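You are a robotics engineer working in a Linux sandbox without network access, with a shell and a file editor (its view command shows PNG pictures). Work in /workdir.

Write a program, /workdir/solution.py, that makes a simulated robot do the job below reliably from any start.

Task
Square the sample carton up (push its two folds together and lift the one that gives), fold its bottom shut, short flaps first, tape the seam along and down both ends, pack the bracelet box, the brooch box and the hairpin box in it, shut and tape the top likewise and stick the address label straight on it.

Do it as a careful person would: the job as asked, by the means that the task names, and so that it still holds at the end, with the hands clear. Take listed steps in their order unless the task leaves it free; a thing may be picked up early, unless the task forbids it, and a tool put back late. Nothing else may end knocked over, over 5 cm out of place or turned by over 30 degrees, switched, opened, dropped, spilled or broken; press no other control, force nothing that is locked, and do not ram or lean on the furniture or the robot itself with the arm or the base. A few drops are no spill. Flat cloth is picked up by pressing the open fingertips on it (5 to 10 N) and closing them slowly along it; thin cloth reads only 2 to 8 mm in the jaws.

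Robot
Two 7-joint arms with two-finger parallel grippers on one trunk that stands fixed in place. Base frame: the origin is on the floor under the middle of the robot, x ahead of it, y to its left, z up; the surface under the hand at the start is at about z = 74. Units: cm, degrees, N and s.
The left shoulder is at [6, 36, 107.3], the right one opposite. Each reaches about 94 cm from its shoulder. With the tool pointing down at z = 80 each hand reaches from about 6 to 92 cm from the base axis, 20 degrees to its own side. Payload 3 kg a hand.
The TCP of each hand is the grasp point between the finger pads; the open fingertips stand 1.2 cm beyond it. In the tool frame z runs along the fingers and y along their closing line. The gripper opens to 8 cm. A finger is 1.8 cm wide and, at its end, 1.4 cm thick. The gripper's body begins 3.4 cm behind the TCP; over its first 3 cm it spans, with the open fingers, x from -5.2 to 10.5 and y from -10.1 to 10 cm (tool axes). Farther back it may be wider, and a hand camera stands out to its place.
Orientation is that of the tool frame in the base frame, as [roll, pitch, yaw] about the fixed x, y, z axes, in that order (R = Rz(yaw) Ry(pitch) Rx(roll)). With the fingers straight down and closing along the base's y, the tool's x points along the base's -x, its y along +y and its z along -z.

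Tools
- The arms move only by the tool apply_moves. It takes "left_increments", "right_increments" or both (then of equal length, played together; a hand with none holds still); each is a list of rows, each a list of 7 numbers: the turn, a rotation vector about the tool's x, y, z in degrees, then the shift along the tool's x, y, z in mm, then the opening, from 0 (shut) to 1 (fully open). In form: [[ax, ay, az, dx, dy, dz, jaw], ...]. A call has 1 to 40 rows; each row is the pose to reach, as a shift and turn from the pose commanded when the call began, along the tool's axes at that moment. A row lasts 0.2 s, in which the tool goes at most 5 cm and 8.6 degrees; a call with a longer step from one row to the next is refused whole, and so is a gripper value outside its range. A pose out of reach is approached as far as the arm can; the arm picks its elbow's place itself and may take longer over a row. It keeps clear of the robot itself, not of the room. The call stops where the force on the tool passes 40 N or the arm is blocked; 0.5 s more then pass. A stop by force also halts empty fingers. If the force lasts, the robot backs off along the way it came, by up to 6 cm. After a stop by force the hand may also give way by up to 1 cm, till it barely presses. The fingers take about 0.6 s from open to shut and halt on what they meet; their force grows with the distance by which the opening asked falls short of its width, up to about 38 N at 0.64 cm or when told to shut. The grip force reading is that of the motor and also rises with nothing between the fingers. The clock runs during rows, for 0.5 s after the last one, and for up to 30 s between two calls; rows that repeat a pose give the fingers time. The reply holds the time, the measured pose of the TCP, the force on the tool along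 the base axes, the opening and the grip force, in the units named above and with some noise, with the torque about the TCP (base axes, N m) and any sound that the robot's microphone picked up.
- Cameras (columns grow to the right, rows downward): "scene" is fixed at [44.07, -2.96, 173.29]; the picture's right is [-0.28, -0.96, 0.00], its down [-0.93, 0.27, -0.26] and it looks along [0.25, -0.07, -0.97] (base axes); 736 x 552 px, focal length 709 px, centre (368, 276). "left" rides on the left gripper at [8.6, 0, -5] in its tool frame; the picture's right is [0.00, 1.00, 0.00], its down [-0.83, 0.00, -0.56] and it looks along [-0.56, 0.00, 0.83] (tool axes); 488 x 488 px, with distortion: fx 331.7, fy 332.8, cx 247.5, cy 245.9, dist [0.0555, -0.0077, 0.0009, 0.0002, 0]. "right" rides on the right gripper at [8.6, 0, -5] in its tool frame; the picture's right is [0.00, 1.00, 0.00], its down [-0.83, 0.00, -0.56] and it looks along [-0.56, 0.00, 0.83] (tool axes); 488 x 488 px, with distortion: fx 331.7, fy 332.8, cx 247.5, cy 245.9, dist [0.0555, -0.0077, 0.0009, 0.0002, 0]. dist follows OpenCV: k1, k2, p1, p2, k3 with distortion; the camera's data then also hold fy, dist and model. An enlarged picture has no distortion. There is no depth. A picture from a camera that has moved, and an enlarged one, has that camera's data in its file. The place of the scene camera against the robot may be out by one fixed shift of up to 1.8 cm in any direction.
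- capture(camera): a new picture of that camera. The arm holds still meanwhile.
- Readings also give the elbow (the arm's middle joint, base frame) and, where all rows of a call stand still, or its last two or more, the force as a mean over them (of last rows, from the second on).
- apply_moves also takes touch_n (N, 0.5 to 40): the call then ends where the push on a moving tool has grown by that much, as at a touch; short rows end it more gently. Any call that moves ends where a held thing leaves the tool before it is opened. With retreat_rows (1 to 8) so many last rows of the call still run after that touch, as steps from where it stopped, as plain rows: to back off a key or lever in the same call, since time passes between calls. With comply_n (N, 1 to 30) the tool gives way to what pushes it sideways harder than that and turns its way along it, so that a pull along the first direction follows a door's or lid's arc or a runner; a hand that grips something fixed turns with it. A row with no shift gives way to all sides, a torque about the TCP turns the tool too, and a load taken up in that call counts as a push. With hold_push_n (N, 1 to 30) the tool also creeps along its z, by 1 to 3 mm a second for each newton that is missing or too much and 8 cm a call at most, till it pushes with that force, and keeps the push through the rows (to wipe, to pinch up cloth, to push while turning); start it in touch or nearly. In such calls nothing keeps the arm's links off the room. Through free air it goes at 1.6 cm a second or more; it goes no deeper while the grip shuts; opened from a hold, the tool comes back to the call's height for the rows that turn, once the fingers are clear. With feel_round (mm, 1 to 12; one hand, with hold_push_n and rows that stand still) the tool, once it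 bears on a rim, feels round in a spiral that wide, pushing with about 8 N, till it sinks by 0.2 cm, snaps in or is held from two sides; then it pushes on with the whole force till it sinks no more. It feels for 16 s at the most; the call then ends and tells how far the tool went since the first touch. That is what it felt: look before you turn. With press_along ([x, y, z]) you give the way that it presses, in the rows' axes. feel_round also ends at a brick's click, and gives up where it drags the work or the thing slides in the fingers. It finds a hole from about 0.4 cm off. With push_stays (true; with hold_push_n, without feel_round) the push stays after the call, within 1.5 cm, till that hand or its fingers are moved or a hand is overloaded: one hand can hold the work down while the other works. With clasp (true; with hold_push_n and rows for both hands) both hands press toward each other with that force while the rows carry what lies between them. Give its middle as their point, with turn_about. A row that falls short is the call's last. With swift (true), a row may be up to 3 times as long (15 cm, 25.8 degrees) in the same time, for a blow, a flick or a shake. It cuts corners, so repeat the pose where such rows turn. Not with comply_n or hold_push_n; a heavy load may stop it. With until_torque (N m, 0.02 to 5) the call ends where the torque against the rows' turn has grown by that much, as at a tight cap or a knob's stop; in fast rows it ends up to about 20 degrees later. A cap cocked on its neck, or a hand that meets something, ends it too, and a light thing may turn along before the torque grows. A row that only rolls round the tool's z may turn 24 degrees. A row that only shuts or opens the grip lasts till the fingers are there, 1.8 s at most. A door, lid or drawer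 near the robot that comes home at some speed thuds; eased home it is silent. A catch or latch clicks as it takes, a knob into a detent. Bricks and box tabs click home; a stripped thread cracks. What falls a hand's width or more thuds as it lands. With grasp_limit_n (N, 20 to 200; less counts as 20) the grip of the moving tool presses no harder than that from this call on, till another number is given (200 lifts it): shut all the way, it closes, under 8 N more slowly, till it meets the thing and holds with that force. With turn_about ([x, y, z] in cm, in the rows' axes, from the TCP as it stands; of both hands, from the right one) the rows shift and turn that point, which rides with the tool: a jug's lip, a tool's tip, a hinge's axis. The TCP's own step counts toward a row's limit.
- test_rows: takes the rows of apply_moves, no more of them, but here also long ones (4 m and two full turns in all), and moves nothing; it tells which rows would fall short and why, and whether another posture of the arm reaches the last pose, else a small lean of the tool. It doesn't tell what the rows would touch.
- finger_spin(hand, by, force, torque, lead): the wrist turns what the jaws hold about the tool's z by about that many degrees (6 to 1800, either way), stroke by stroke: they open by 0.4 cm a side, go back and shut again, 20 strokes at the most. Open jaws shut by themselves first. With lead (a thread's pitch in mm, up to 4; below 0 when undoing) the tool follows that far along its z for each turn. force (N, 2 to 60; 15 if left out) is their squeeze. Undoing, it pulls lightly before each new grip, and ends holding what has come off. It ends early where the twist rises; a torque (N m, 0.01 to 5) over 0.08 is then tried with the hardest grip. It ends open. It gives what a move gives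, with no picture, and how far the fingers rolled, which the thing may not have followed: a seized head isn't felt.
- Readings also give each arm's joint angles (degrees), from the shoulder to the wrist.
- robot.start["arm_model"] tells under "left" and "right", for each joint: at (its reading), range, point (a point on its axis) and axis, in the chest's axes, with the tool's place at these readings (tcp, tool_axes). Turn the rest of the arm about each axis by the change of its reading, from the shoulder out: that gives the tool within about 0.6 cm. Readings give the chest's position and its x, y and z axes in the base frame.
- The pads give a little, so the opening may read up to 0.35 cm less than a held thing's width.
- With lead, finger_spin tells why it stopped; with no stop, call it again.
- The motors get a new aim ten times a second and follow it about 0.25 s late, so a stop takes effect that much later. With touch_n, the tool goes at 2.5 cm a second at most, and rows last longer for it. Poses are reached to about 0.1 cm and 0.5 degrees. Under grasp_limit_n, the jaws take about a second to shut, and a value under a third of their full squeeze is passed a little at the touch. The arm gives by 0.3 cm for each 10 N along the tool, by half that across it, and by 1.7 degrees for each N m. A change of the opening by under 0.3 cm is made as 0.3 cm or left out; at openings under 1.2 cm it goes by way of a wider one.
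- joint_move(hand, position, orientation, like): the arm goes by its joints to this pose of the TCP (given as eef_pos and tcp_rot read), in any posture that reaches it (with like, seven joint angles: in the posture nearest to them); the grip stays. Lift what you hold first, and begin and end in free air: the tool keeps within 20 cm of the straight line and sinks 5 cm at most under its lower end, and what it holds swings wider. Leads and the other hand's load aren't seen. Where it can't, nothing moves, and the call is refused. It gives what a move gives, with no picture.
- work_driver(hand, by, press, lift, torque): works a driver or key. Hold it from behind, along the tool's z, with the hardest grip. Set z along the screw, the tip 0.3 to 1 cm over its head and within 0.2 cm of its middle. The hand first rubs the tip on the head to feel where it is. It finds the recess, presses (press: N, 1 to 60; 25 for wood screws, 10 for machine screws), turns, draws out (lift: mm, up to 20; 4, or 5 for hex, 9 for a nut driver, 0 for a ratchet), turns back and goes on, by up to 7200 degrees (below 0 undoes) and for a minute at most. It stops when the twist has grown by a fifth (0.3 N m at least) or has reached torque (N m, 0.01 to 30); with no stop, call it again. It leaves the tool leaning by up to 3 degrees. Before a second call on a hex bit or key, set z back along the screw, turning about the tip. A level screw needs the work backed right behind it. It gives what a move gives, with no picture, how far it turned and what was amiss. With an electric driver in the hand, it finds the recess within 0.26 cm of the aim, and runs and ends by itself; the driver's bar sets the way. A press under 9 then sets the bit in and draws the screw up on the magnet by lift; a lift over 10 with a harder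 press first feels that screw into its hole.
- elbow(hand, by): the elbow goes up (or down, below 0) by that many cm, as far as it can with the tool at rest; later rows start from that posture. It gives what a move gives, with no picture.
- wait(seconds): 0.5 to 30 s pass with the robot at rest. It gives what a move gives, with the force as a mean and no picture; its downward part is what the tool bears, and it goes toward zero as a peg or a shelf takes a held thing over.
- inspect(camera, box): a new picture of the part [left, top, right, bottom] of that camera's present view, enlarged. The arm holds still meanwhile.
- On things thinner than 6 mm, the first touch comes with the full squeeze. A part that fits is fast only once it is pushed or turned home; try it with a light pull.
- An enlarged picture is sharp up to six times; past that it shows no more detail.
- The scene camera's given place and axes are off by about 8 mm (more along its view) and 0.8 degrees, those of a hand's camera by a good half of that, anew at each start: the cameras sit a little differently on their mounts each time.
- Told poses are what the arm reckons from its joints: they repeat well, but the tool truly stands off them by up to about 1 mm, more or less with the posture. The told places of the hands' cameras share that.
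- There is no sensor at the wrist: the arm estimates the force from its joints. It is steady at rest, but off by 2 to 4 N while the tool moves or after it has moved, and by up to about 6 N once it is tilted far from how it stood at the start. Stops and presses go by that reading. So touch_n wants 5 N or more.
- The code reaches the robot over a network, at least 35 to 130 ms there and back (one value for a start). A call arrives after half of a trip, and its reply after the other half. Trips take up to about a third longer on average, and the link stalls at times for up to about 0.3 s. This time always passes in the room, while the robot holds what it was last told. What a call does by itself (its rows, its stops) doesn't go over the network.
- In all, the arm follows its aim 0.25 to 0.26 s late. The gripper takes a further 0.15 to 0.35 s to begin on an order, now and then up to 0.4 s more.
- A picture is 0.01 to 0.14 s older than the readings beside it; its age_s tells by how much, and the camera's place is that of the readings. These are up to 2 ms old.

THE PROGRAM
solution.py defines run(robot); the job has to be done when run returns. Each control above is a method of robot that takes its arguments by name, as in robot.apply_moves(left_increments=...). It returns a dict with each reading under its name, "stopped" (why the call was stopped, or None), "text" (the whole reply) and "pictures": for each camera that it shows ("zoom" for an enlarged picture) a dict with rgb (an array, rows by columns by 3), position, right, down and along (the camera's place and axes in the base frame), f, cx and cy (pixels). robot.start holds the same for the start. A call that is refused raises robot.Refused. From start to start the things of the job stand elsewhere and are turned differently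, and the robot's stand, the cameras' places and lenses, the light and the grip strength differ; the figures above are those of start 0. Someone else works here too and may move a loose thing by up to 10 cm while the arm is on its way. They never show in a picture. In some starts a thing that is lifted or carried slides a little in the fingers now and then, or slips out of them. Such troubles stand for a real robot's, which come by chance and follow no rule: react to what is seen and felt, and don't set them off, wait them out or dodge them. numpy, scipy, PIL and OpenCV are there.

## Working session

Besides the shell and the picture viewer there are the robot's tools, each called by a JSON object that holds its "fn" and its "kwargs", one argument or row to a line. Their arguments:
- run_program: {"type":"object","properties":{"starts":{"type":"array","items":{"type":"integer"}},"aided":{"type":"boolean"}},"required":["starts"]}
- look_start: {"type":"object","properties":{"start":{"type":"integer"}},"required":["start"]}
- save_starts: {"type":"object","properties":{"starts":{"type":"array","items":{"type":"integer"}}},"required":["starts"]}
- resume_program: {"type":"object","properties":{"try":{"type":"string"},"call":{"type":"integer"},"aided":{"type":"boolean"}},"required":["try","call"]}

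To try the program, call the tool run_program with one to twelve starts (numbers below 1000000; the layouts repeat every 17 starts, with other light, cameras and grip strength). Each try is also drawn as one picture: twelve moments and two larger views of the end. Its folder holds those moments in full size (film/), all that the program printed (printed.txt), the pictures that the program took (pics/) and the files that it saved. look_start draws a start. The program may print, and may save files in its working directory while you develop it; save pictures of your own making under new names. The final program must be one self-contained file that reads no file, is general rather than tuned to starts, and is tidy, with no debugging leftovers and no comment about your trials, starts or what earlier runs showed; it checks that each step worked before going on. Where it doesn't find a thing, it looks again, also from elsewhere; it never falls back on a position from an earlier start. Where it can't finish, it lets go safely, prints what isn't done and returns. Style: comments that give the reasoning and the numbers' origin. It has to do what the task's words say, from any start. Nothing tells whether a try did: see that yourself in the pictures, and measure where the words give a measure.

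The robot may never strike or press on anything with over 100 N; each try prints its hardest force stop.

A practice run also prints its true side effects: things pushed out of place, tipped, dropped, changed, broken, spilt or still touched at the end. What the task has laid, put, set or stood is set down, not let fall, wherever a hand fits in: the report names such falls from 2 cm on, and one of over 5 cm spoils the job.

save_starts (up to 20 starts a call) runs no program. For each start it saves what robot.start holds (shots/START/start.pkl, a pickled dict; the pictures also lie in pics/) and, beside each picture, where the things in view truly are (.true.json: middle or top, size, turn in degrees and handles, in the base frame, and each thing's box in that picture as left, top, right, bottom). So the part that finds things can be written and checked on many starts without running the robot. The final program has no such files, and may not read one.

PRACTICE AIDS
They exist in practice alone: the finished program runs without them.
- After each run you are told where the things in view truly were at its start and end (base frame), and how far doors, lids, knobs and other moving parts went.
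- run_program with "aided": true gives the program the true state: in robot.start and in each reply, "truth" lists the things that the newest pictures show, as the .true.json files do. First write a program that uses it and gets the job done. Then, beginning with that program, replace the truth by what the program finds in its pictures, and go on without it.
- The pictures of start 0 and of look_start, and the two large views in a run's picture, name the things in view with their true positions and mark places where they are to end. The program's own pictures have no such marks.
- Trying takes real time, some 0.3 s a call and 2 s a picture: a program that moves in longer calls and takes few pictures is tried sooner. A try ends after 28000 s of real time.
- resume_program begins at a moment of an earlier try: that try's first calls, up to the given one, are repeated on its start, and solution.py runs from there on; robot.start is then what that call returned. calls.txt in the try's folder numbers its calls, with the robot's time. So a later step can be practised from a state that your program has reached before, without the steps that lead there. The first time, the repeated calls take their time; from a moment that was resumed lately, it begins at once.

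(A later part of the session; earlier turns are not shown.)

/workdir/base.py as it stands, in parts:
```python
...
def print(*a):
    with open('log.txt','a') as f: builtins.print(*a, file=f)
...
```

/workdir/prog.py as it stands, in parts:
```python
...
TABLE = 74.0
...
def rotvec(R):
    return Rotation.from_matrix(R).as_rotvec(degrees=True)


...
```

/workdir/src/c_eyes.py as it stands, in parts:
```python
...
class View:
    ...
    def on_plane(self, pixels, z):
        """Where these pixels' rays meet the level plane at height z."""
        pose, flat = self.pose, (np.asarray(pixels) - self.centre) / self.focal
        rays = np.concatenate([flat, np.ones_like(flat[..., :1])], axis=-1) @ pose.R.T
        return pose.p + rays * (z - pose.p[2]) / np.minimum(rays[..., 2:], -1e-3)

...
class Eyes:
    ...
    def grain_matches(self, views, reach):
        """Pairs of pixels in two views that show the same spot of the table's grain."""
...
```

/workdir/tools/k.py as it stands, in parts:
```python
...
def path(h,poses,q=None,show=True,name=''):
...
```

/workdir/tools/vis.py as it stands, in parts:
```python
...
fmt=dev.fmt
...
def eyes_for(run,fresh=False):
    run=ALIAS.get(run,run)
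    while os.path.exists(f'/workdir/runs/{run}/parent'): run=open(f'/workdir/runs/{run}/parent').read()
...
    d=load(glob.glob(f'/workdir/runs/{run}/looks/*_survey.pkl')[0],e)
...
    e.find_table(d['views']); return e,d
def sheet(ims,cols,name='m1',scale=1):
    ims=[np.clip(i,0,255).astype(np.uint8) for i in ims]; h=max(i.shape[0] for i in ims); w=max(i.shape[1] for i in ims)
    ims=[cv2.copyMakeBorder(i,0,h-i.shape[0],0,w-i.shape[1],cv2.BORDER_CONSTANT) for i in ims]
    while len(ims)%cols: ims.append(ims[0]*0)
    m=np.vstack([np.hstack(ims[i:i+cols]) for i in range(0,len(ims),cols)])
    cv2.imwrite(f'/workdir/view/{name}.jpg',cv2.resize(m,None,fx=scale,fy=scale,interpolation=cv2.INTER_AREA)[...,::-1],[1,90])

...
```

```bash
cd /workdir && tail -n +381 src/d_job.py
```

```text
        arms.go('left', [at(8, 97, 30, None), goal.at_height(101)], step=2, turn=4)
        self.lower('left')
        arms.grip('left', 2)
        arms.shift('left', 7 * Z)
        self.carton = standing
        self.view_carton('skew')

    def lower(self, *hands):
        """Bring the held carton straight down until it stands."""
        arms, self.put_down = self.arms, None
        drop = min(arms.aim[hand].p[2] for hand in hands) - TABLE - 4
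        arms.move({hand: arms.aim[hand] + (-drop * Z) for hand in hands}, step=0.3, touch_n=6)

    def push_short_flap(self, hand, k, aside):
        """Fold a bottom short flap in with open jaws, then stay behind its wall as a fence."""
        m = k.inward(hand)
        hinge = k.c - 11 * m + k.rim * Z

        def at(inward, up, lean):
            return Pose(hinge + aside * k.n + inward * m + up * Z, tool(m, lean, -Z), OPEN)
        self.arms.go(hand, [at(-1.8, -0.5, 48), at(-1.8, 4, 52), at(0.8, 3.6, 62), at(2, 2, 63), at(2, 0.6, 55),
                            at(2, 0.2, 52), at(1.8, -0.3, 48)], step=0.7, turn=3)
        self.arms.wait(4)
        self.arms.go(hand, [at(1.5, 3.5, 50), at(-3, 3, 50), at(-3, -2, 50), at(-1.8, -2, 50)], step=1.5)

    def square_up(self):
        """The right hand holds the far wall by its flap, the left swings the end wall square and a little past.

        The tube would spring back; the first short flap, once it is in, keeps it square.
        """
        arms, was = self.arms, self.carton
        a, n = was.a, was.n
        k = replace(was, c=was.c + WIDE / 2 * (direction(was.heading + was.skew) - n), skew=90)
        pinch = Pose(k.c + WIDE / 2 * n + 2 * a + (k.height - 1.7) * Z, tool(-a, 25, Z), 2.4)

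        def wall(angle, off=0):
            along, normal = -direction(k.heading + angle), direction(k.heading + angle - 90)
            corner = k.c + 7.5 * n - 11 * a
            return Pose(corner + 7.2 * along - (1.8 + off) * normal + (k.rim - 2.2) * Z, tool(normal, 45, -Z), OPEN)
        # With its elbow turned in, the left arm's wrist stays clear of its limits all through the swing.
        arms.hop({'left': wall(was.skew, 3.5).at_height(108), 'right': pinch + (5 * Z + 2 * a)}, 110,
                 {'left': [80, 17, -70, 110, 53, 94, -129]})
        arms.go('right', pinch, step=1)
        arms.grip('right', 0)
        if not 0.05 < arms.width('right') < 0.8:
            raise Snag('the far flap is not between the fingers')
        arms.go('left', wall(was.skew, 3.5))
        arms.go('left', [wall(angle) for angle in np.linspace(was.skew, 108, 9)], step=1, turn=3)
        arms.wait(6)
        arms.go('left', [wall(100), wall(90)], step=1, turn=3)
        self.push_short_flap('left', k, 0.4)
        arms.grip('right', 2.4)
        arms.hop({'right': Pose(k.c + 14.5 * a + k.rim * Z, tool(-a, 48, -Z), OPEN)}, 110)
        self.push_short_flap('right', k, 0)
        arms.move({hand: arms.aim[hand] + (-3 * k.inward(hand)) for hand in HANDS})
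        self.carton = replace(k, skew=87.4).folded(left=65, right=65)
        self.view_carton(*SHORT_FLAPS)

    # ------------------------------------------------------------ flaps

    def crease_short_flaps(self):
        """Fold both short flaps so far past level that they rest there.

        A crease keeps about two thirds of the angle that it is held at for some seconds. Each hand
        straddles an end wall and closes its inner finger on it, with the flap in between. The top flaps
        come from farther back and lack the walls' friction, so they are pressed closer.
        """
        arms, k = self.arms, self.carton
        closest = 1.3 if k.stage == 'bottom up' else 1.0

        def both(inner, up, gap=OPEN):
            poses = {}
            for hand in ('right', 'left'):
                m = k.inward(hand)
                # The cameras are on the near side, turned outward a little to clear each other.
                camera = -k.n * cosd(12) - m * sind(12)
                poses[hand] = Pose(k.c + (inner - gap / 2 - 11) * m + (k.rim + up) * Z, tool(m, 8, camera), gap)
            return poses

        def follow(*points, **options):
            poses = [both(*point) for point in points]
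            arms.move({hand: [pose[hand] for pose in poses] for hand in HANDS}, **options)
        if min(k.flaps[side] for side in SHORT_FLAPS) < 40:
            arms.hop(both(-2.8, 4.2), k.rim + 20)
            follow((-0.5, 4.0), (1.4, 3.4), (2.4, 2.0), step=0.8)
        else:
            arms.hop(both(2.4, 6), k.rim + 20)
        follow((2.4, -2.2), step=0.8, settle=2)
        follow((1.3, -2.2, 3.2), (closest, -2.2, 2 * closest + 0.6), step=0.8, settle=6)
        arms.wait(8)
        follow((2.3, -2.2), step=1, settle=5)
        follow((2.3, 6), step=1, settle=3)
        self.carton = k.folded(left=100, right=100)
        self.view_carton(*SHORT_FLAPS)
        if min(self.carton.flaps[side] for side in SHORT_FLAPS) < 86:
            raise Snag('a short flap has sprung back')
        self.creased.add(k.stage)

    def spread_long_flaps(self):
        """Bend the long flaps outward, far past where they should rest, to make room for a hand."""
        arms = self.arms
        k = self.carton

        def both(angle, lean, inward=0, up=0):
            poses = {}
            for hand, side in (('right', 'near'), ('left', 'far')):
                m = k.inward(side)
                poses[hand] = tip_at(k.on_flap(side, angle, 5.5, 1) + (inward + 0.18) * m + up * Z, tool(m, lean, -m), 0.9, OPEN)
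            return poses
        arms.hop(both(0, 25, 2, 4), 107)
        way = [both(0, 25, 2)] + [both(*step) for step in (
            (0, 25), (-20, 25), (-40, 25), (-60, 15), (-80, 8), (-100, 0), (-115, 0), (-130, 0))]
        arms.move({hand: [poses[hand] for poses in way] for hand in HANDS}, step=0.8, settle=2)
        arms.move(both(-60, 0, 0, 4))
        self.carton = k.folded(near=-75, far=-75)
        self.view_carton(*LONG_FLAPS)

    @staticmethod
    def behind_flap(k, side, angle, along, out=4.8):
        """Open jaws on the outside of a long flap. They grip too well to slide, so they follow its arc."""
        m = k.inward(side)
        lean = float(np.interp(angle, (-30, 0, 90), (20, 25, 38)))
        R = tool(m, lean, -Z)
        if angle < -lean:       # the flap's edge lies on the fingers' sides
            point = k.on_flap(side, angle, FLAP, -1) + (FLAP - out) * R[:, 2]
        else:
            point = k.on_flap(side, angle, out, -1)
        return tip_at(point + along * k.a, R, float(np.interp(angle + lean, (70, 110), (-0.9, 0.9))), OPEN)

    def shut_long_flaps(self):
        """Shut both long flaps, one under each hand, then hold both down with the left hand alone."""
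        arms, k = self.arms, self.carton
        sides = {'right': 'near', 'left': 'far'}

        def both(angle):
            return {'right': self.behind_flap(k, 'near', angle, 5.5), 'left': self.behind_flap(k, 'far', angle, 0)}
        first = min(k.flaps[side] for side in LONG_FLAPS) - 5
        outside = {hand: pose + (-2.5 * k.inward(sides[hand])) for hand, pose in both(first).items()}
        arms.hop(outside, k.rim + 18)
        way = [both(angle) for angle in np.linspace(first, 90, math.ceil((90 - first) / 15) + 1)]
        # A short flap that stands too high would jam them, and would then have to be creased again.
        self.creased.discard(k.stage)
        arms.move({hand: [poses[hand] for poses in way] for hand in HANDS}, step=0.8, settle=2)
        self.creased.add(k.stage)
        self.carton = k.folded(near=40, far=40)
        arms.move({hand: pose + (-0.45 * Z) for hand, pose in both(90).items()}, step=0.3)
        arms.wait(8)

        # The left hand lets its flap rise and comes back from the left end, a finger on either side of the seam.
        def straddle(angle):
            return tip_at(k.on_flap('far', angle, 6, -1) - 8 * k.a - 1.7 * k.n, tool(k.a, 20, -k.a), 0.9, 3.4)
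        back = [both(angle)['left'] for angle in (75, 60, 45, 30, 15)]
        arms.go('left', back + [back[-1] + (6 * Z + k.n)], step=1.5)
        arms.hop({'left': straddle(10) + 3 * Z}, k.rim + 18)
        arms.go('left', [straddle(angle) for angle in (10, 25, 40, 55, 70, 80, 90)], step=0.8)
        arms.shift('left', -0.6 * Z, step=0.3, settle=2)
        arms.go('right', [arms.aim['right'] + 1.5 * Z, arms.aim['right'] + (8 * Z - 5 * k.n)])
        self.carton, self.next_carton = k.folded(near=90, far=90), self.carton
        self.view_carton(hands=['right'], apart=18)

    # ------------------------------------------------------------ taping

    def gun_posture(self, pose):
        """Elbow out and wrist turned over: the usual posture cannot lean the hand forward so near the base."""
        bearing = heading_of(pose.p - SHOULDER['right'])
        return [bearing - 50, 45, 38, 120, -90, 10, -120 + bearing - self.gun.heading]

    def take_gun(self):
        """Grasp the handle next to the roll, leaning so that its tail bears on the hand: the gun is nose-heavy."""
        arms = self.arms
        grip = Pose(vec(3.5, 0, 0.15), tool(X, 29, X), 4.8)
        pose = self.gun @ grip
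        arms.hop({'right': pose + 18 * Z}, 104, {'right': self.gun_posture(pose)})
        for attempt in range(3):
            was, self.gun = self.gun, self.eyes.gun(self.eyes.look('right'), self.gun)
            pose = self.gun @ grip
            if attempt and np.linalg.norm(self.gun.p - was.p) < 1.5:
                break
            arms.go('right', pose + 11 * Z, settle=2)
        arms.go('right', [pose + 5 * Z, pose + 1 * Z])
        arms.go('right', pose + (-0.3 * Z), step=0.3)
        arms.grip('right', 0, grasp_limit_n=200)
        if abs(arms.width('right') - 2.2) > 0.5:
            raise Snag("the gun's handle is not between the fingers")
        self.put_down = self.return_gun
        arms.shift('right', 12 * Z, step=1.5)
        arms.shift('right', 20 * Z)

    def return_gun(self):
        arms = self.arms
        pose = self.gun_home @ self.eyes.held_gun(self.eyes.look('right'))
        arms.rise(104, 'right')
        arms.swing('right', pose + 24 * Z, self.gun_posture(pose))
        arms.go('right', pose + 2 * Z)
        arms.go('right', pose + (-1 * Z), step=0.3, touch_n=5)
        self.put_down = None
        arms.grip('right', 4.8)
        arms.go('right', pose.opened(4.8) + 18 * Z, settle=2)
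        self.gun = self.eyes.gun(self.eyes.look('right'), self.gun_home)

    def tape_seam(self):
        """Roll the tape up the right end wall, along the seam and down the left end wall, and cut it there."""
        self.shut_long_flaps()
        arms, k = self.arms, self.carton
        top = k.rim + 0.2
        self.next_carton = k.folded(near=40, far=40)
        self.take_gun()
        grip = self.eyes.held_gun(self.eyes.look('right'))

        def roller(s, up, lean=0):
            """The roller's axle s along the way from the middle and `up` over the top; the gun leans forward."""
            R = turned(-k.n, lean) @ np.column_stack([-Z, k.a, -k.n])
            return Pose(k.c - s * k.a + (top + up) * Z - R @ ROLLER, R) @ grip
        arms.swing('right', roller(-20, 96 - top if top < 90 else 8), [-80, 80, 85, 125, -115, 16, 33])
        arms.go('right', roller(-17, 4), settle=3)
        grip = self.eyes.held_gun(self.eyes.look(*HANDS))
        arms.go('right', [roller(-17, 1), roller(-15, -5.3, 6)])
        # The axle is 12.55 from the middle when the roller touches an end wall; the rest is pressure. Sideways
        # the gun yields in the jaws at about 5 N, so the way leads ever deeper to keep that force up.
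        arms.go('right', [roller(-13.2, -5.3, 6), roller(-11.5, -5.3, 6)], step=0.4, settle=2)
        arms.go('right', roller(-10.9, -0.7, 6), step=0.4, settle=1)
        # The roller would catch on the flaps' edge: it passes 0.5 cm over it and then comes down.
        arms.go('right', [roller(-12.2, -0.3, 3), roller(-12.2, 0.8), roller(-11.6, 1.8), roller(-10.6, 1.8)], step=0.4)
        arms.go('right', roller(-10.6, 1.0), step=0.3, settle=2)
        arms.go('right', roller(-2, 1.0), step=0.7)

        # The tape now holds the flaps. The left hand clears the way and steadies the carton from the far side.
        hold = Pose(k.c - 2 * k.a + 6.3 * k.n + (top + 1.5) * Z, tool(-k.n, 35, -Z), 4.8)
        arms.go('left', [arms.aim['left'] + 6 * Z, replace(arms.aim['left'], p=k.c - 16 * k.a + 14 * k.n + (top + 12) * Z)])
        arms.swing('left', hold + (6 * Z + 3 * k.n), [-20, 60, 50, 80, 20, 90, -110])
        arms.go('left', hold + 1 * Z)
        arms.go('left', hold + (-1 * Z), step=0.4, settle=2)
        # The blade trails the roller: the gun leans forward to keep it off the wall, and back again to cut.
        arms.go('right', [roller(3, 1, 20), roller(9, 1, 50)], step=1, turn=3)
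        arms.go('right', [roller(11.5, 1, 55), roller(12.3, 0.6, 62), roller(12.3, -0.2, 66), roller(11.6, -0.9, 66),
                          roller(11.2, -2, 66), roller(11, -5, 66)], step=0.4, turn=2, settle=2)
        arms.go('right', [roller(11.4, -5, 54), roller(11.5, -5, 46), roller(11.7, -5, 38)], step=0.5, turn=2, settle=2)
        arms.go('right', roller(15, -5, 35), step=0.5)
        arms.go('right', roller(18, 3, 30), step=1)
        arms.shift('left', 8 * Z + 3 * k.n)
        arms.go('right', roller(0, 12))
        arms.shift('left', 10 * Z + 12 * k.n - 12 * k.a)
        self.return_gun()
        gaps = self.eyes.tape_gaps(self.view_carton(), self.carton)
        if gaps:
            raise Snag('there is no tape ' + ' or '.join(gaps))
        self.taped.add(k.stage)

    def turn_over(self):
        """Clamp the end walls between the open hands and roll the carton over about its seam."""
        arms, k = self.arms, self.carton
        held = 84.5         # a little below the weight's middle, clear of the walls' lower edge
        stood = TABLE + k.rim + CARD - held

        def both(c, z, roll, pitch, off=0):
            poses = {}
            for hand in ('right', 'left'):
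                m, edge = k.inward(hand), 0.9 * np.sign(pitch)
                R = tool(m, 90 - pitch, Z)
                # 0.5 cm inside the wall's face gives a clamping force of about 12 N.
                p = (0.5 - 11.36 - off) * m + edge * Z - R @ vec(edge, 0, TIP)
                poses[hand] = Pose(c + z * Z, turned(k.a, roll)) @ Pose(p, R, OPEN)
            return poses
        arms.hop(both(k.c, held, 0, 26, 5), 106, {'right': [9, 46, -8, 94, 56, 88, 32], 'left': [16, 24, 16, 136, 144, 41, 8]})
        arms.move(both(k.c, held, 0, 26), step=0.5, settle=2)
        to = self.work_place
        turned_over = Carton(to, k.heading, 'upright', 180 - k.skew)
        self.next_carton, self.put_down = turned_over, functools.partial(self.lower, *HANDS)
        way = [both(k.c, held + 4, 0, 20)] + [both(to, 94, roll, 0) for roll in (0, 60, 120, 180)] + [both(to, stood + 3, 180, -40)]
        arms.move({hand: [poses[hand] for poses in way] for hand in HANDS}, step=2, turn=6)
        arms.move(both(to, stood - 0.3, 180, -40), step=0.15, touch_n=6)
        self.put_down = None
        arms.move({hand: arms.aim[hand] + (-3 * k.inward(hand)) for hand in HANDS}, step=0.7)
        self.carton = turned_over
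        self.view_carton()

    # ------------------------------------------------------------ label

    def stick_label(self):
        """Peel the label off by its overhang and lay it, far end first, along the top's far flap."""
        arms = self.arms
        arms.park('right')
        # Any flatter than 50 degrees from the vertical, the hand's body would meet the table.
        R = tool(X, 50, Y)
        grip = Pose(vec(1.6 - LABEL[0] / 2, 0, 0.3) - TIP * R[:, 2], R, 3.6)
        for attempt in range(3):
            over = Pose(self.label.p - 3 * self.label.R[:, 0] + 20 * Z, tool(self.label.R[:, 0], 10, -self.label.R[:, 0]), OPEN)
            arms.hop({'left': over}, 104)
            was, self.label = self.label, self.eyes.label(self.eyes.look('left'), self.label)
            if np.linalg.norm(self.label.p - was.p) < 2:
                break
        pose, u = self.label @ grip, self.label.R[:, 0]
        bearing = heading_of(pose.p - SHOULDER['left'])
        arms.hop({'left': pose + (1 * Z - 4 * u)}, 102, {'left': [-bearing - 40, 58, 48, 95, -125, 35, 12]})
        arms.go('left', pose, step=1)
        arms.grip('left', 0)
        arms.go('left', [pose.opened(0) + rise for rise in (2 * Z, 5 * Z + u, 9 * Z + 2 * u, 15 * Z + 2 * u)], step=1)
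        self.view_carton(hands=['right'], apart=22)
        k = self.carton
        top = k.rim + CARD / 2

        def lay(along, up, gap=0):
            return Pose(k.c + WIDE / 4 * k.n + along * k.a + (top + up) * Z, tool(k.a, 50, k.n), gap)

        def dab(along, up, lean):
            return tip_at(k.c + WIDE / 4 * k.n + along * k.a + (top + up) * Z, tool(-k.a, lean, k.a), 0.9 * (lean > 0), 3.2)
        # Its free end hangs 7.2 cm ahead of the TCP and 8.6 cm below it.
        arms.go('left', lay(-1.7, 13))
        arms.go('left', [lay(-1.7, 8.8), lay(-2, 8.2), lay(-3.2, 6), lay(-4.4, 4), lay(-5, 2.6)], step=0.7)
        # The glue holds the lower finger too: the right hand pins the label while the left one pulls away.
        arms.go('right', [dab(8, 8, 20), dab(4, 1, 20)])
        arms.go('right', dab(4, -0.4, 20), step=0.4, settle=2)
        arms.grip('left', 1)
        arms.go('left', [lay(-6.5, 2.8, 1), lay(-8.5, 3.5, 1), lay(-12, 8, 1), lay(-14, 14, 1)], step=0.5)
        arms.park('left')
        for along in (4.6, 2.3, 0, -2.3, -4.6):
            arms.go('right', [arms.aim['right'] + 2 * Z, dab(along, 1.5, 0)])
            arms.go('right', dab(along, -0.3, 0), step=0.5, settle=3)
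        self.eyes.stuck_label(self.view_carton(), lying_at(k.c + WIDE / 4 * k.n + top * Z, k.heading))
        self.labelled = True

    # ------------------------------------------------------------ all of it

    def next_step(self):
        """What the state of the things calls for."""
        k = self.carton
        if k.stage != 'upright' and self.boxes_in_the_way():
            return self.clear_workplace
        if k.stage == 'lying':
            return self.drag_flat if not self.lies_in_place(2.5, 7) else self.open_tube if k.skew < 10 else self.stand_tube
        if k.stage in self.taped:
            return self.turn_over if k.stage == 'bottom up' else None if self.labelled else self.stick_label
        if k.skew < 80:
            return self.square_up
        if k.stage == 'upright' and self.boxes:
            return self.spread_long_flaps if max(k.flaps[side] for side in LONG_FLAPS) > -50 else self.pack
        return self.tape_seam if k.stage in self.creased else self.crease_short_flaps

    def let_go(self):
        """Set down what is held, open the jaws, and draw the hands back and up."""
        arms = self.arms
        put_down, self.put_down = self.put_down, None
        if put_down and not arms.dropped:
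            with contextlib.suppress(*self.troubles):
                put_down()
        arms.dropped = False
        for hand in HANDS:
            with contextlib.suppress(*self.troubles):
                arms.grip(hand, min(OPEN, arms.width(hand) + 2), grasp_limit_n=200)
                if arms.aim[hand].p[2] < 104:
                    arms.shift(hand, -4 * arms.aim[hand].R[:, 2], step=1)
                    arms.rise(108, hand)

    def left_undone(self):
        parts = {'shutting and taping the bottom': 'bottom up' in self.taped,
                 **{f'packing the {name} box': name in self.packed for name in BOXES},
                 'shutting and taping the top': 'upright' in self.taped, 'sticking the label on': self.labelled}
        return [part for part, done in parts.items() if not done]

    def do(self, step):
        step()

    def work(self):
        """Work through the steps; after a setback let go, look round and go on from what is seen."""
        for setbacks in range(10):
            try:
                self.take_stock(setbacks)
                for _ in range(30):
                    step = self.next_step()
                    if not step:
                        return
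                    self.do(step)
            except self.troubles as trouble:
                print('Setback:', trouble)
                self.let_go()


def run(robot):
    job = Job(robot)
    job.work()
    with contextlib.suppress(*job.troubles):
        job.arms.park(*HANDS)
    undone = job.left_undone()
    print('Not done: ' + ', '.join(undone) + '.' if undone else 'The carton is packed, taped and labelled.')
```

```bash
cd /workdir && cat solution.py; for f in full.sh res.sh bad.sh brief.sh ed.py vis.py t_survey.py t_looks.py; do echo "--- $f"; cat tools/$f; done; ls runs | tail -12; nproc; free -g
```

```text
import sys; sys.path.insert(0,'/workdir')
import dev
def run(robot): dev.drive(robot,until='',most=2)
--- full.sh
#!/bin/bash
# full.sh [until[:n]] [most setbacks]
printf "import sys; sys.path.insert(0,'/workdir')\nimport dev\ndef run(robot): dev.drive(robot,until='$1',most=${2:-3})\n" > /workdir/solution.py
cd /workdir; python3 -c "import dev"
--- res.sh
#!/bin/bash
# res.sh run step [until] [most]: write a resuming solution.py and tell the call
r=$(basename $(ls -d /workdir/runs/$1 | tail -1))
printf "import sys; sys.path.insert(0,'/workdir')\nimport dev\ndef run(robot): dev.drive(robot,state='$r',first=$2,until='$3',most=${4:-1})\n" > /workdir/solution.py
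echo $r $(python3 -c "
import sys,pickle; sys.path.insert(0,'/workdir'); import dev
print(pickle.load(open('/workdir/runs/$r/state$2.pk','rb'))['n'])")
--- bad.sh
#!/bin/bash
# bad.sh run_glob: only the troubles
for r in $(ls -d /workdir/runs/$1* | sort -V); do echo "== $(basename $r) $(grep -c ^STEP $r/log.txt) steps; $(grep ^STEP $r/log.txt | tail -1); $(tail -1 $r/log.txt | cut -c1-80)"; grep -E "^!!|passed its limit" $r/log.txt | cut -c1-${2:-170} | head -${3:-12}; done
--- brief.sh
#!/bin/bash
# brief.sh run_glob [tail]
for r in $(ls -d /workdir/runs/$1* | sort -V); do echo "== $(basename $r)"; grep -v "^#" $r/log.txt | cut -c1-130 | tail -${2:-200}; done
--- ed.py
"""tiny edit helper: with Ed('d_job') as f: f.sub(a,b)"""
class Ed:
    def __init__(s,n): s.p=n if '/' in n else f'/workdir/src/{n}.py'; s.s=open(s.p).read()
    def __enter__(s): return s
    def __exit__(s,t,*a):
        if t is None: open(s.p,'w').write(s.s)
    def sub(s,a,b):
        assert s.s.count(a)==1,(s.s.count(a),a); s.s=s.s.replace(a,b)
    def span(s,a,b,new):
        assert s.s.count(a)==1,(s.s.count(a),a); i=s.s.index(a); j=s.s.index(b,i) if b else len(s.s); s.s=s.s[:i]+new+s.s[j:]
--- vis.py
import sys,os,pickle,glob,time; sys.path.insert(0,'/workdir')
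import dev
from prog import *
import prog as P
from builtins import print
fmt=dev.fmt
def load(f,eyes):
    d=pickle.load(open(f,'rb')); vs=[]
    for p in d['pictures']:
        p['rgb']=cv2.imdecode(p['png'],1); vs.append(P.View(p,p['hand'],Pose(*p['tool']),eyes.cameras[p['hand']]))
    d['views']=vs; return d
ALIAS={'069_start4':'067_start4','070_start4':'067_start4','073_start4':'067_start4'}
def eyes_for(run,fresh=False):
    run=ALIAS.get(run,run)
    while os.path.exists(f'/workdir/runs/{run}/parent'): run=open(f'/workdir/runs/{run}/parent').read()
    e=P.Eyes(None); f=f'/workdir/runs/{run}/cameras.pk'
    d=load(glob.glob(f'/workdir/runs/{run}/looks/*_survey.pkl')[0],e)
    if os.path.exists(f) and not fresh: [e.cameras[h].__dict__.update(c.__dict__) for h,c in pickle.load(open(f,'rb')).items()]
    else: e.calibrate(d['views']); pickle.dump(e.cameras,open(f,'wb'))
    e.find_table(d['views']); return e,d
def sheet(ims,cols,name='m1',scale=1):
    ims=[np.clip(i,0,255).astype(np.uint8) for i in ims]; h=max(i.shape[0] for i in ims); w=max(i.shape[1] for i in ims)
    ims=[cv2.copyMakeBorder(i,0,h-i.shape[0],0,w-i.shape[1],cv2.BORDER_CONSTANT) for i in ims]
    while len(ims)%cols: ims.append(ims[0]*0)
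    m=np.vstack([np.hstack(ims[i:i+cols]) for i in range(0,len(ims),cols)])
    cv2.imwrite(f'/workdir/view/{name}.jpg',cv2.resize(m,None,fx=scale,fy=scale,interpolation=cv2.INTER_AREA)[...,::-1],[1,90])

def draw(v,shape,colour=(0,255,255),im=None,s=2):
    im=cv2.resize(np.clip(v.rgb*1.2,0,255).astype(np.uint8),None,fx=s,fy=s,interpolation=cv2.INTER_CUBIC) if im is None else im
    a,b=shape.strokes(); ok=~shape.hides((a+b)/2,v.pose.p)
    for p in v.project((a+b)[ok]/2): cv2.circle(im,tuple(np.round(((p+.5)*s-.5)*8).astype(int).clip(-99999,99999).tolist()),10,colour,-1,cv2.LINE_AA,3)
    return im
--- t_survey.py
import sys; sys.path.insert(0,'/workdir/tools')
from vis import *
def err(p,t,period=360): return f"{fmt(t.R.T@(p.p-t.p)*1,1)[:-5]}] {wrap(p.heading-t.heading,period):.1f}"
for run in sys.argv[1:] or ['067_start4']+[f'074_start{i}' for i in (0,3,7,8,9,13)]:
    e,d=eyes_for(run); vs=d['views']
    dev.D.truth=T=pickle.load(open(f'runs/{run}/looks/survey_truth.pk','rb')) if os.path.exists(f'runs/{run}/looks/survey_truth.pk') else d['truth']
    dev.D.seen={k:0 for k in T}; dev.D.n=0
    t0=time.time(); o=run+' table'+fmt([e.margin(vec(x,y,0)) for x,y in ((35,-20),(45,15),(60,15),(75,15))])
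    def rep(n,f,t,period=360):
        global o
        try: p=f()
        except Snag as s: o+=f'\n   {n} {s}'; return
        if isinstance(p,Carton): p=lying_at(p.c,p.heading)
        try: t=t(); t=lying_at(t.c,t.heading) if isinstance(t,Carton) else t; x=err(p,t,period)
        except KeyError: x='?'+fmt(p.p)
        o+=f'\n   {n} {x} e{dev.D.last.edges:.2f} c{dev.D.last.colour:.2f}'
    rep('carton',lambda:e.lying_carton(vs,2),lambda:dev.true_carton(Carton(0*X,0)))
    rep('gun',lambda:e.gun(vs),dev.true_gun); rep('label',lambda:e.label(vs),dev.true_label)
    for n in BOXES: rep(n[:5],lambda:e.box(n,vs),lambda:dev.true_box(n),180)
    print(o.replace('\n  ',' |'),round(time.time()-t0,1))
--- t_looks.py
import sys; sys.path.insert(0,'/workdir/tools')
from vis import *
# t_looks.py kinds jitter runs...
kinds=sys.argv[1].split(','); jit=float(sys.argv[2]); rng=np.random.default_rng(1)
def err(p,t,period=360): return f"{fmt((t.R.T@(p.p-t.p))[:2],1)} {wrap(p.heading-t.heading,period):.1f}"
for run in sys.argv[3:]:
  e,_=eyes_for(run)
  for f in sorted(glob.glob(f'runs/{run}/looks/*.pkl')):
    if f.split('_')[-1][:-4] not in kinds: continue
    d=load(f,e); vs=d['views']; g=d.get('guess'); t=d.get('true'); k=d['kind']; t0=time.time()
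    off=jit*direction(rng.uniform(0,360)); dh=jit*rng.uniform(-1,1); o=''
    try:
        if k=='carton':
            r=e.carton(vs,replace(g,c=g.c+off,heading=g.heading+dh),d['loose'])
            o=f"{t.stage[:3]} {len(vs)} "+err(lying_at(r.c,r.heading),lying_at(t.c,t.heading))+''.join(f" {n} {r.skew if n=='skew' else r.flaps[n]:.0f}/{t.skew if n=='skew' else t.flaps[n]:.0f}" for n in d['loose'])
        elif k in('box','gun','label'):
            g=lying_at(g.p+off,g.heading+dh)
            o=err(e.box(d['name'],vs,g) if k=='box' else getattr(e,k)(vs,g),t,180 if k=='box' else 360)+' '+d.get('name','')
        elif k=='heldgun':
            r=e.held_gun(vs); sl=lambda g: math.degrees(math.asin(g.R[0,2]))
            o=f"{fmt(r.p,2)} {sl(r):.1f} true {fmt(t.p,2)} {sl(t):.1f} roller err {fmt(t.place(r.inverse().place(ROLLER))-ROLLER,2)}"
    except Snag as s: o=str(s)
    print(run[:3],f[f.rindex('/')+1:-4],o,f'e{dev.D.last.edges:.2f} c{dev.D.last.colour:.2f} {time.time()-t0:.1f}s')
070_start4
071_start4
072_start4
073_start4
074_start0
074_start13
074_start3
074_start7
074_start8
074_start9
075_start17
075_start24
2
               total        used        free      shared  buff/cache   available
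Mem:               3           0           3           0           0           3
Swap:              0           0           0
```

```bash
cd /workdir && bash tools/brief.sh 075 200 | head -120; ls runs/075_start17/looks runs/075_start17
```

```text
== 075_start17
   gun [57.9 -50.0] -22 err[0.5 -0.2] 1.1 e0.44 c0.80 
   label [73.2 19.3] -11 err[-0.0 0.0] -0.5 e0.68 c0.73 
   carton lyi [66.0 -25.9] h-81.7 sk2  err[0.1 0.2] 0.3 e0.31 c0.23 
   bracelet [69.3 1.3] 19 err[-0.0 0.0] -0.2 e0.60 c0.79 
   brooch [57.3 5.8] 101 err[-0.1 -0.0] 0.0 e0.56 c0.83 
   hairpin [51.8 20.2] 116 err[0.0 -0.1] 0.0 e0.52 c0.69 
STEP 0 clear_workplace call 14
   brooch [57.4 5.8] 101 err[-0.1 -0.0] 0.1 e0.70 c0.83 
   brooch [60.1 30.0] -180 err[-0.0 0.0] 0.2 e0.74 c0.86 
   bracelet [69.3 1.3] 19 err[-0.0 -0.0] -0.2 e0.78 c0.85 
   bracelet [40.0 26.1] 45 err[-0.1 0.0] -0.0 e0.77 c0.83 
STEP 1 drag_flat call 48
!! carton lyi [65.3 -26.3] h-81.6 sk2  err[0.4 -0.6] 0.4 e0.35 c0.22 
   carton lyi [57.3 -21.7] h-90.1 sk2  err[0.5 -0.6] -0.1 e0.35 c0.22 
STEP 2 open_tube call 59
   carton lyi [58.1 -21.1] h-90.4 sk2  err[-0.1 0.2] -0.4 e0.28 c0.27 
   carton lyi [58.2 -20.9] h-89.8 sk20  err[0.2 0.3] 0.2 e0.26 c0.35 true 22
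STEP 3 stand_tube call 79
   carton bot [54.8 -4.9] h-60.4 sk26 l0 r0 n0 f0 err[-0.2 -0.0] -0.4 e0.31 c0.00 true 26
STEP 4 square_up call 95
   carton bot [54.5 -13.0] h-57.7 sk87 l50 r85 n0 f0 err[-0.1 -0.0] 0.3 e0.33 c0.00 true 69 85
STEP 5 crease_short_flaps call 120
   carton bot [54.6 -12.9] h-58.2 sk87 l112 r114 n0 f0 err[-0.1 -0.0] -0.2 e0.33 c0.00 true 112 113
STEP 6 tape_seam call 133
!! carton bot [55.6 -12.7] h-56.2 sk87 l112 r114 n90 f90 err[0.2 0.9] 0.8 e0.38 c0.00 
   gun [57.9 -48.6] -23 err[0.0 1.1] -0.2 e0.53 c1.00 stale 
!! gun [58.0 -48.4] -23 err[-0.0 1.4] 0.1 e0.51 c1.00 
!! SETBACK #155 stopped in row 5 (right hand): the force on the tool passed its limit at 40 N (the readings are from after the sto
!! unseen the tape gun is not to be seen e0.39 c0.84 #176
!! SETBACK #176 the tape gun is not to be seen take_stock:852 gun:749
   gun [57.8 -49.9] -23 err[0.3 -0.1] -0.3 e0.46 c0.74 
   label [73.2 19.3] -10 err[0.0 -0.0] -0.4 e0.63 c0.76 
   carton bot [54.3 -12.1] h-57.1 sk86 l78 r98 n53 f49 err[-0.2 0.1] 0.9 e0.33 c0.00 true 87 98 99 53 53
   carton bot [54.2 -12.2] h-57.9 sk88 l97 r177 n53 f51 err[-0.1 -0.0] 0.1 e0.33 c0.00 true 87 98 99 53 53
!! unseen the carton is not to be seen e0.06 c0.11 #192
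!! unseen the carton is not to be seen e0.04 c0.22 #192
   bracelet [40.0 26.1] 45 err[-0.0 0.0] -0.1 e0.66 c0.60 
   brooch [60.1 30.1] -0 err[-0.0 0.1] -0.2 e0.51 c0.65 
   hairpin [51.8 20.1] 116 err[0.0 -0.0] 0.2 e0.48 c0.62 
STEP 7 tape_seam call 192
!! carton bot [55.0 -12.0] h-56.3 sk88 l97 r177 n90 f90 err[0.3 0.9] 0.7 e0.38 c0.00 
!! gun [58.0 -48.6] -23 err[0.0 1.1] 0.1 e0.52 c1.00 
!! gun [58.1 -48.4] -23 err[-0.0 1.4] 0.2 e0.53 c1.00 
!! SETBACK #215 stopped in row 5 (right hand): the force on the tool passed its limit at 46 N (the readings are from after the sto
HALT 215
== 075_start24
   gun [64.4 -62.3] 5 err[-0.0 -0.0] 0.2 e0.70 c0.85 
   label [89.2 1.2] -25 err[0.1 -0.1] -0.5 e0.66 c0.67 
   carton lyi [74.3 -33.7] h-102.4 sk2  err[0.0 -0.3] -0.4 e0.36 c0.35 
   bracelet [76.1 2.1] 86 err[-0.1 -0.0] 0.3 e0.69 c0.83 
   brooch [81.2 18.8] 4 err[0.1 0.1] -0.6 e0.61 c0.89 
   hairpin [53.8 -6.1] 156 err[0.0 0.0] -0.2 e0.50 c0.69 
STEP 0 clear_workplace call 14
   bracelet [72.7 8.3] 86 err[-0.1 -0.0] 0.2 e0.81 c0.83 
   bracelet [66.1 24.0] -0 err[0.0 -0.0] -0.0 e0.73 c0.85 
   hairpin [53.8 -6.1] 156 err[0.0 0.1] 0.1 e0.71 c0.80 
   hairpin [48.0 22.0] -180 err[0.0 -0.0] 0.0 e0.72 c0.80 
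STEP 1 drag_flat call 56
   carton lyi [74.4 -33.7] h-102.6 sk2  err[0.0 -0.3] -0.6 e0.36 c0.33 stale 
   carton lyi [59.7 -27.1] h-96.5 sk2  err[-3.4 -16.0] 5.5 e0.36 c0.32 stale 
   carton lyi [57.5 -26.0] h-91.4 sk2  err[-4.0 -18.4] 10.6 e0.36 c0.34 stale 
STEP 2 open_tube call 75
   carton lyi [57.9 -26.0] h-91.2 sk2  err[0.0 0.3] -0.2 e0.36 c0.38 
   carton lyi [57.8 -25.7] h-91.2 sk22  err[0.0 0.2] -0.2 e0.35 c0.37 true 22
STEP 3 stand_tube call 95
   carton bot [55.2 -6.9] h-60.3 sk27 l0 r0 n0 f0 err[-0.1 0.0] -0.3 e0.39 c0.00 true 26
STEP 4 square_up call 111
   carton bot [55.2 -14.9] h-58.1 sk87 l49 r90 n0 f0 err[0.0 0.1] -0.1 e0.40 c0.00 true 68 90
STEP 5 crease_short_flaps call 136
   carton bot [55.4 -15.0] h-58.6 sk87 l113 r113 n0 f0 err[-0.0 -0.0] 0.4 e0.40 c0.00 true 113 114
STEP 6 tape_seam call 149
   carton bot [55.6 -14.9] h-57.5 sk87 l113 r113 n90 f90 err[0.2 0.1] -0.5 e0.51 c0.00 
   gun [64.3 -62.3] 5 err[-0.1 -0.0] 0.5 e0.75 c1.00 stale 
   gun [64.3 -62.3] 6 err[-0.1 -0.0] 0.5 e0.72 c1.00 
   heldgun [3.47 0.00 0.05] 27.0 true [3.39 0.00 0.11] 27.8 roller err [-0.1 0.0 0.3]
   heldgun [3.47 0.00 0.05] 27.0 true [3.43 0.00 0.07] 27.7 roller err [-0.0 0.0 0.2]
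   heldgun [3.47 0.00 0.05] 27.0 true [3.43 0.00 0.09] 26.1 roller err [-0.0 0.0 -0.3]
   gun [64.5 -62.3] 6 err[-0.0 -0.0] 0.6 e0.76 c1.00 
   carton bot [55.7 -14.8] h-57.4 sk87 l113 r113 n90 f90 err[0.0 0.1] -0.4 e0.34 c0.00 
STEP 7 turn_over call 212
   carton upr [55.3 -14.8] h-60.1 sk93 l0 r0 n0 f0 err[-0.0 0.1] -0.1 e0.35 c0.00 
STEP 8 spread_long_flaps call 225
   carton upr [55.3 -14.9] h-60.4 sk93 l0 r0 n-74 f-71 err[-0.0 0.0] -0.4 e0.42 c0.00 true -76 -74
STEP 9 pack call 237
   carton upr [55.4 -15.0] h-60.4 sk93 l0 r0 n-74 f-71 err[0.1 0.0] -0.4 e0.43 c0.00 
   brooch [81.3 18.9] 5 err[0.0 -0.0] -0.4 e0.69 c0.84 
   carton upr [55.4 -15.0] h-60.4 sk93 l0 r0 n-74 f-71 err[0.1 0.1] -0.4 e0.32 c0.00 
   packed brooch 0.7 -2.5 76.8 16 9
STEP 10 pack call 257
   carton upr [55.4 -15.0] h-60.4 sk93 l0 r0 n-74 f-71 err[0.1 0.0] -0.4 e0.43 c0.00 
   hairpin [48.0 21.9] -180 err[0.0 -0.1] 0.0 e0.71 c0.78 
   carton upr [55.4 -14.9] h-60.6 sk93 l0 r0 n-74 f-71 err[0.1 0.0] -0.6 e0.28 c0.00 
   packed hairpin -0.6 2.9 76.6 10 2
STEP 11 pack call 278
   carton upr [55.4 -15.0] h-60.3 sk93 l0 r0 n-74 f-71 err[0.1 0.0] -0.3 e0.44 c0.00 
   bracelet [66.2 24.0] -0 err[0.1 0.0] -0.1 e0.75 c0.90 
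   carton upr [55.4 -14.9] h-60.7 sk93 l0 r0 n-74 f-71 err[0.1 0.1] -0.7 e0.30 c0.00 
   packed bracelet -0.2 -0.1 79.9 90 5
STEP 12 crease_short_flaps call 299
   carton upr [55.3 -14.8] h-58.9 sk93 l94 r94 n-74 f-71 err[0.1 0.1] 0.1 e0.49 c0.00 true 95 95
STEP 13 tape_seam call 314
   carton upr [55.6 -14.8] h-58.6 sk93 l94 r94 n90 f90 err[0.0 0.0] -0.6 e0.55 c0.00 
   gun [64.5 -62.4] 6 err[-0.0 -0.1] 0.6 e0.76 c1.00 stale 
   gun [64.5 -62.4] 6 err[-0.0 -0.1] 0.6 e0.72 c1.00 
   heldgun [3.47 0.00 0.05] 27.0 true [3.51 0.00 0.12] 27.2 roller err [0.0 0.0 0.1]
   heldgun [3.47 0.00 0.05] 27.0 true [3.52 0.00 0.15] 27.6 roller err [0.0 0.0 0.3]
   heldgun [3.47 0.00 0.05] 27.0 true [3.44 0.00 0.14] 26.8 roller err [-0.0 0.0 0.0]
   gun [64.4 -62.3] 5 err[-0.1 0.1] 0.2 e0.78 c1.00 
   carton upr [55.8 -14.7] h-58.5 sk93 l94 r94 n90 f90 err[-0.1 0.0] -0.5 e0.34 c0.00 
STEP 14 stick_label call 377
!! SETBACK #381 the left hand fell short of its pose stick_label:1476 hop:281
   gun [64.4 -62.3] 5 err[-0.1 0.0] 0.3 e0.69 c0.94 
   label [89.2 1.3] -25 err[0.1 0.0] -0.2 e0.66 c0.59 
   carton upr [55.8 -14.6] h-58.3 sk93 l89 r111 n76 f71 err[-0.1 0.0] -0.3 e0.38 c0.00 true 95 94 90 90
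STEP 15 stick_label call 398
!! SETBACK #401 the left hand fell short of its pose stick_label:1476 hop:281
   gun [64.5 -62.3] 5 err[-0.0 0.0] 0.0 e0.71 c0.92 
   label [89.2 1.2] -25 err[0.1 -0.0] -0.4 e0.68 c0.76 
   carton upr [55.8 -14.7] h-58.3 sk93 l105 r139 n75 f106 err[-0.1 0.0] -0.3 e0.38 c0.00 true 95 94 90 90
runs/075_start17:
calls.txt
cameras.pk
film
film.png
log.txt
looks
pics
printed.txt
solution.py
state0.pk
state1.pk
state2.pk
state3.pk
state4.pk
state5.pk
state6.pk
state7.pk

runs/075_start17/looks:
0014_stock.pkl
0014_survey.pkl
0018_box.pkl
0029_box.pkl
0035_box.pkl
0046_box.pkl
0051_carton.pkl
0059_carton.pkl
0064_carton.pkl
0079_carton.pkl
0095_carton.pkl
0120_carton.pkl
0133_carton.pkl
0149_carton.pkl
0152_gun.pkl
0154_gun.pkl
0176_stock.pkl
0192_carton.pkl
0192_stock.pkl
0209_carton.pkl
0212_gun.pkl
0214_gun.pkl
survey_truth.pk
```

```bash
cd /workdir && cat > exp.py <<'EOF'
import sys; sys.path.insert(0,'/workdir/tools')
from vis import *
runs=['067_start4']+[f'074_start{i}' for i in (0,3,7,8,9,13)]+['075_start17','075_start24']
for run in runs:
    e,d=eyes_for(run); vs=d['views']
    m=e.grain_matches(vs,0.8)
    print(run,' '.join(f"{h[0]}{fmt(c.mount.p,2)}{fmt(rotvec(c.mount.R),2)}" for h,c in e.cameras.items()))
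    o=''
    for one,here,two,there in m:
        g=np.linalg.norm((one.on_plane(here,TABLE)-two.on_plane(there,TABLE))[:,:2],axis=1)
        o+=f' {vs.index(one)}{vs.index(two)}:{(g<0.2).sum()}/{len(g)}'
    print('   ',o)
e,d=eyes_for('075_start17'); sheet([v.rgb for v in d['views']],3,scale=0.8)
EOF
python3 exp.py
```

```text
067_start4 l[0.01 0.26 -0.17][0.13 -0.29 0.11] r[-0.88 0.59 0.75][0.28 0.86 -0.46]
     02:48/60 04:58/60 13:40/63 15:52/57 24:62/66 35:50/63 45:0/4
074_start0 l[-0.01 0.30 0.12][-0.10 0.53 -0.52] r[0.52 0.59 0.86][-0.33 -0.34 -0.03]
     02:45/49 04:56/59 13:34/62 15:39/40 24:51/57 35:48/61 45:0/3
074_start3 l[0.57 -0.02 0.04][0.02 -0.51 0.08] r[-0.73 0.07 -0.48][-0.03 0.39 -0.64]
     02:56/59 04:59/61 13:45/72 15:62/65 24:63/63 35:61/68 45:5/5
074_start7 l[-0.21 0.06 0.38][0.14 -0.62 0.33] r[-0.06 0.37 -0.31][0.44 0.41 -0.17]
     02:79/79 04:81/83 13:46/63 15:63/66 24:74/78 35:50/64 45:3/4
074_start8 l[-0.04 -0.22 0.42][-0.26 0.02 0.42] r[0.18 -0.27 0.16][-0.10 -0.54 0.11]
     02:44/53 04:44/48 13:33/87 15:35/47 24:46/53 35:50/61 45:2/2
074_start9 l[0.12 -0.46 -0.06][0.21 0.19 0.42] r[-0.04 0.51 0.28][0.58 0.30 0.05]
     02:67/72 04:72/76 13:54/77 15:65/73 24:68/71 35:61/75
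074_start13 l[-0.39 0.14 -0.20][0.01 0.32 0.27] r[-0.26 -0.16 -1.41][-0.03 0.63 -0.49]
     02:64/69 04:71/73 13:51/74 15:61/69 24:68/74 35:59/65 45:0/3
075_start17 l[0.20 0.22 0.04][0.01 0.03 -0.29] r[-1.67 -0.24 -0.47][0.09 2.28 0.58]
     02:22/27 04:20/21 05:0/1 13:10/17 15:17/25 24:56/61 35:28/65 45:0/8
075_start24 l[-0.06 -0.08 0.22][-0.24 -0.33 0.69] r[-0.24 -0.02 -1.16][-0.21 -0.10 0.25]
     02:49/51 04:40/42 05:1/1 13:19/40 14:1/1 15:21/24 24:61/64 35:52/72 45:14/15
```

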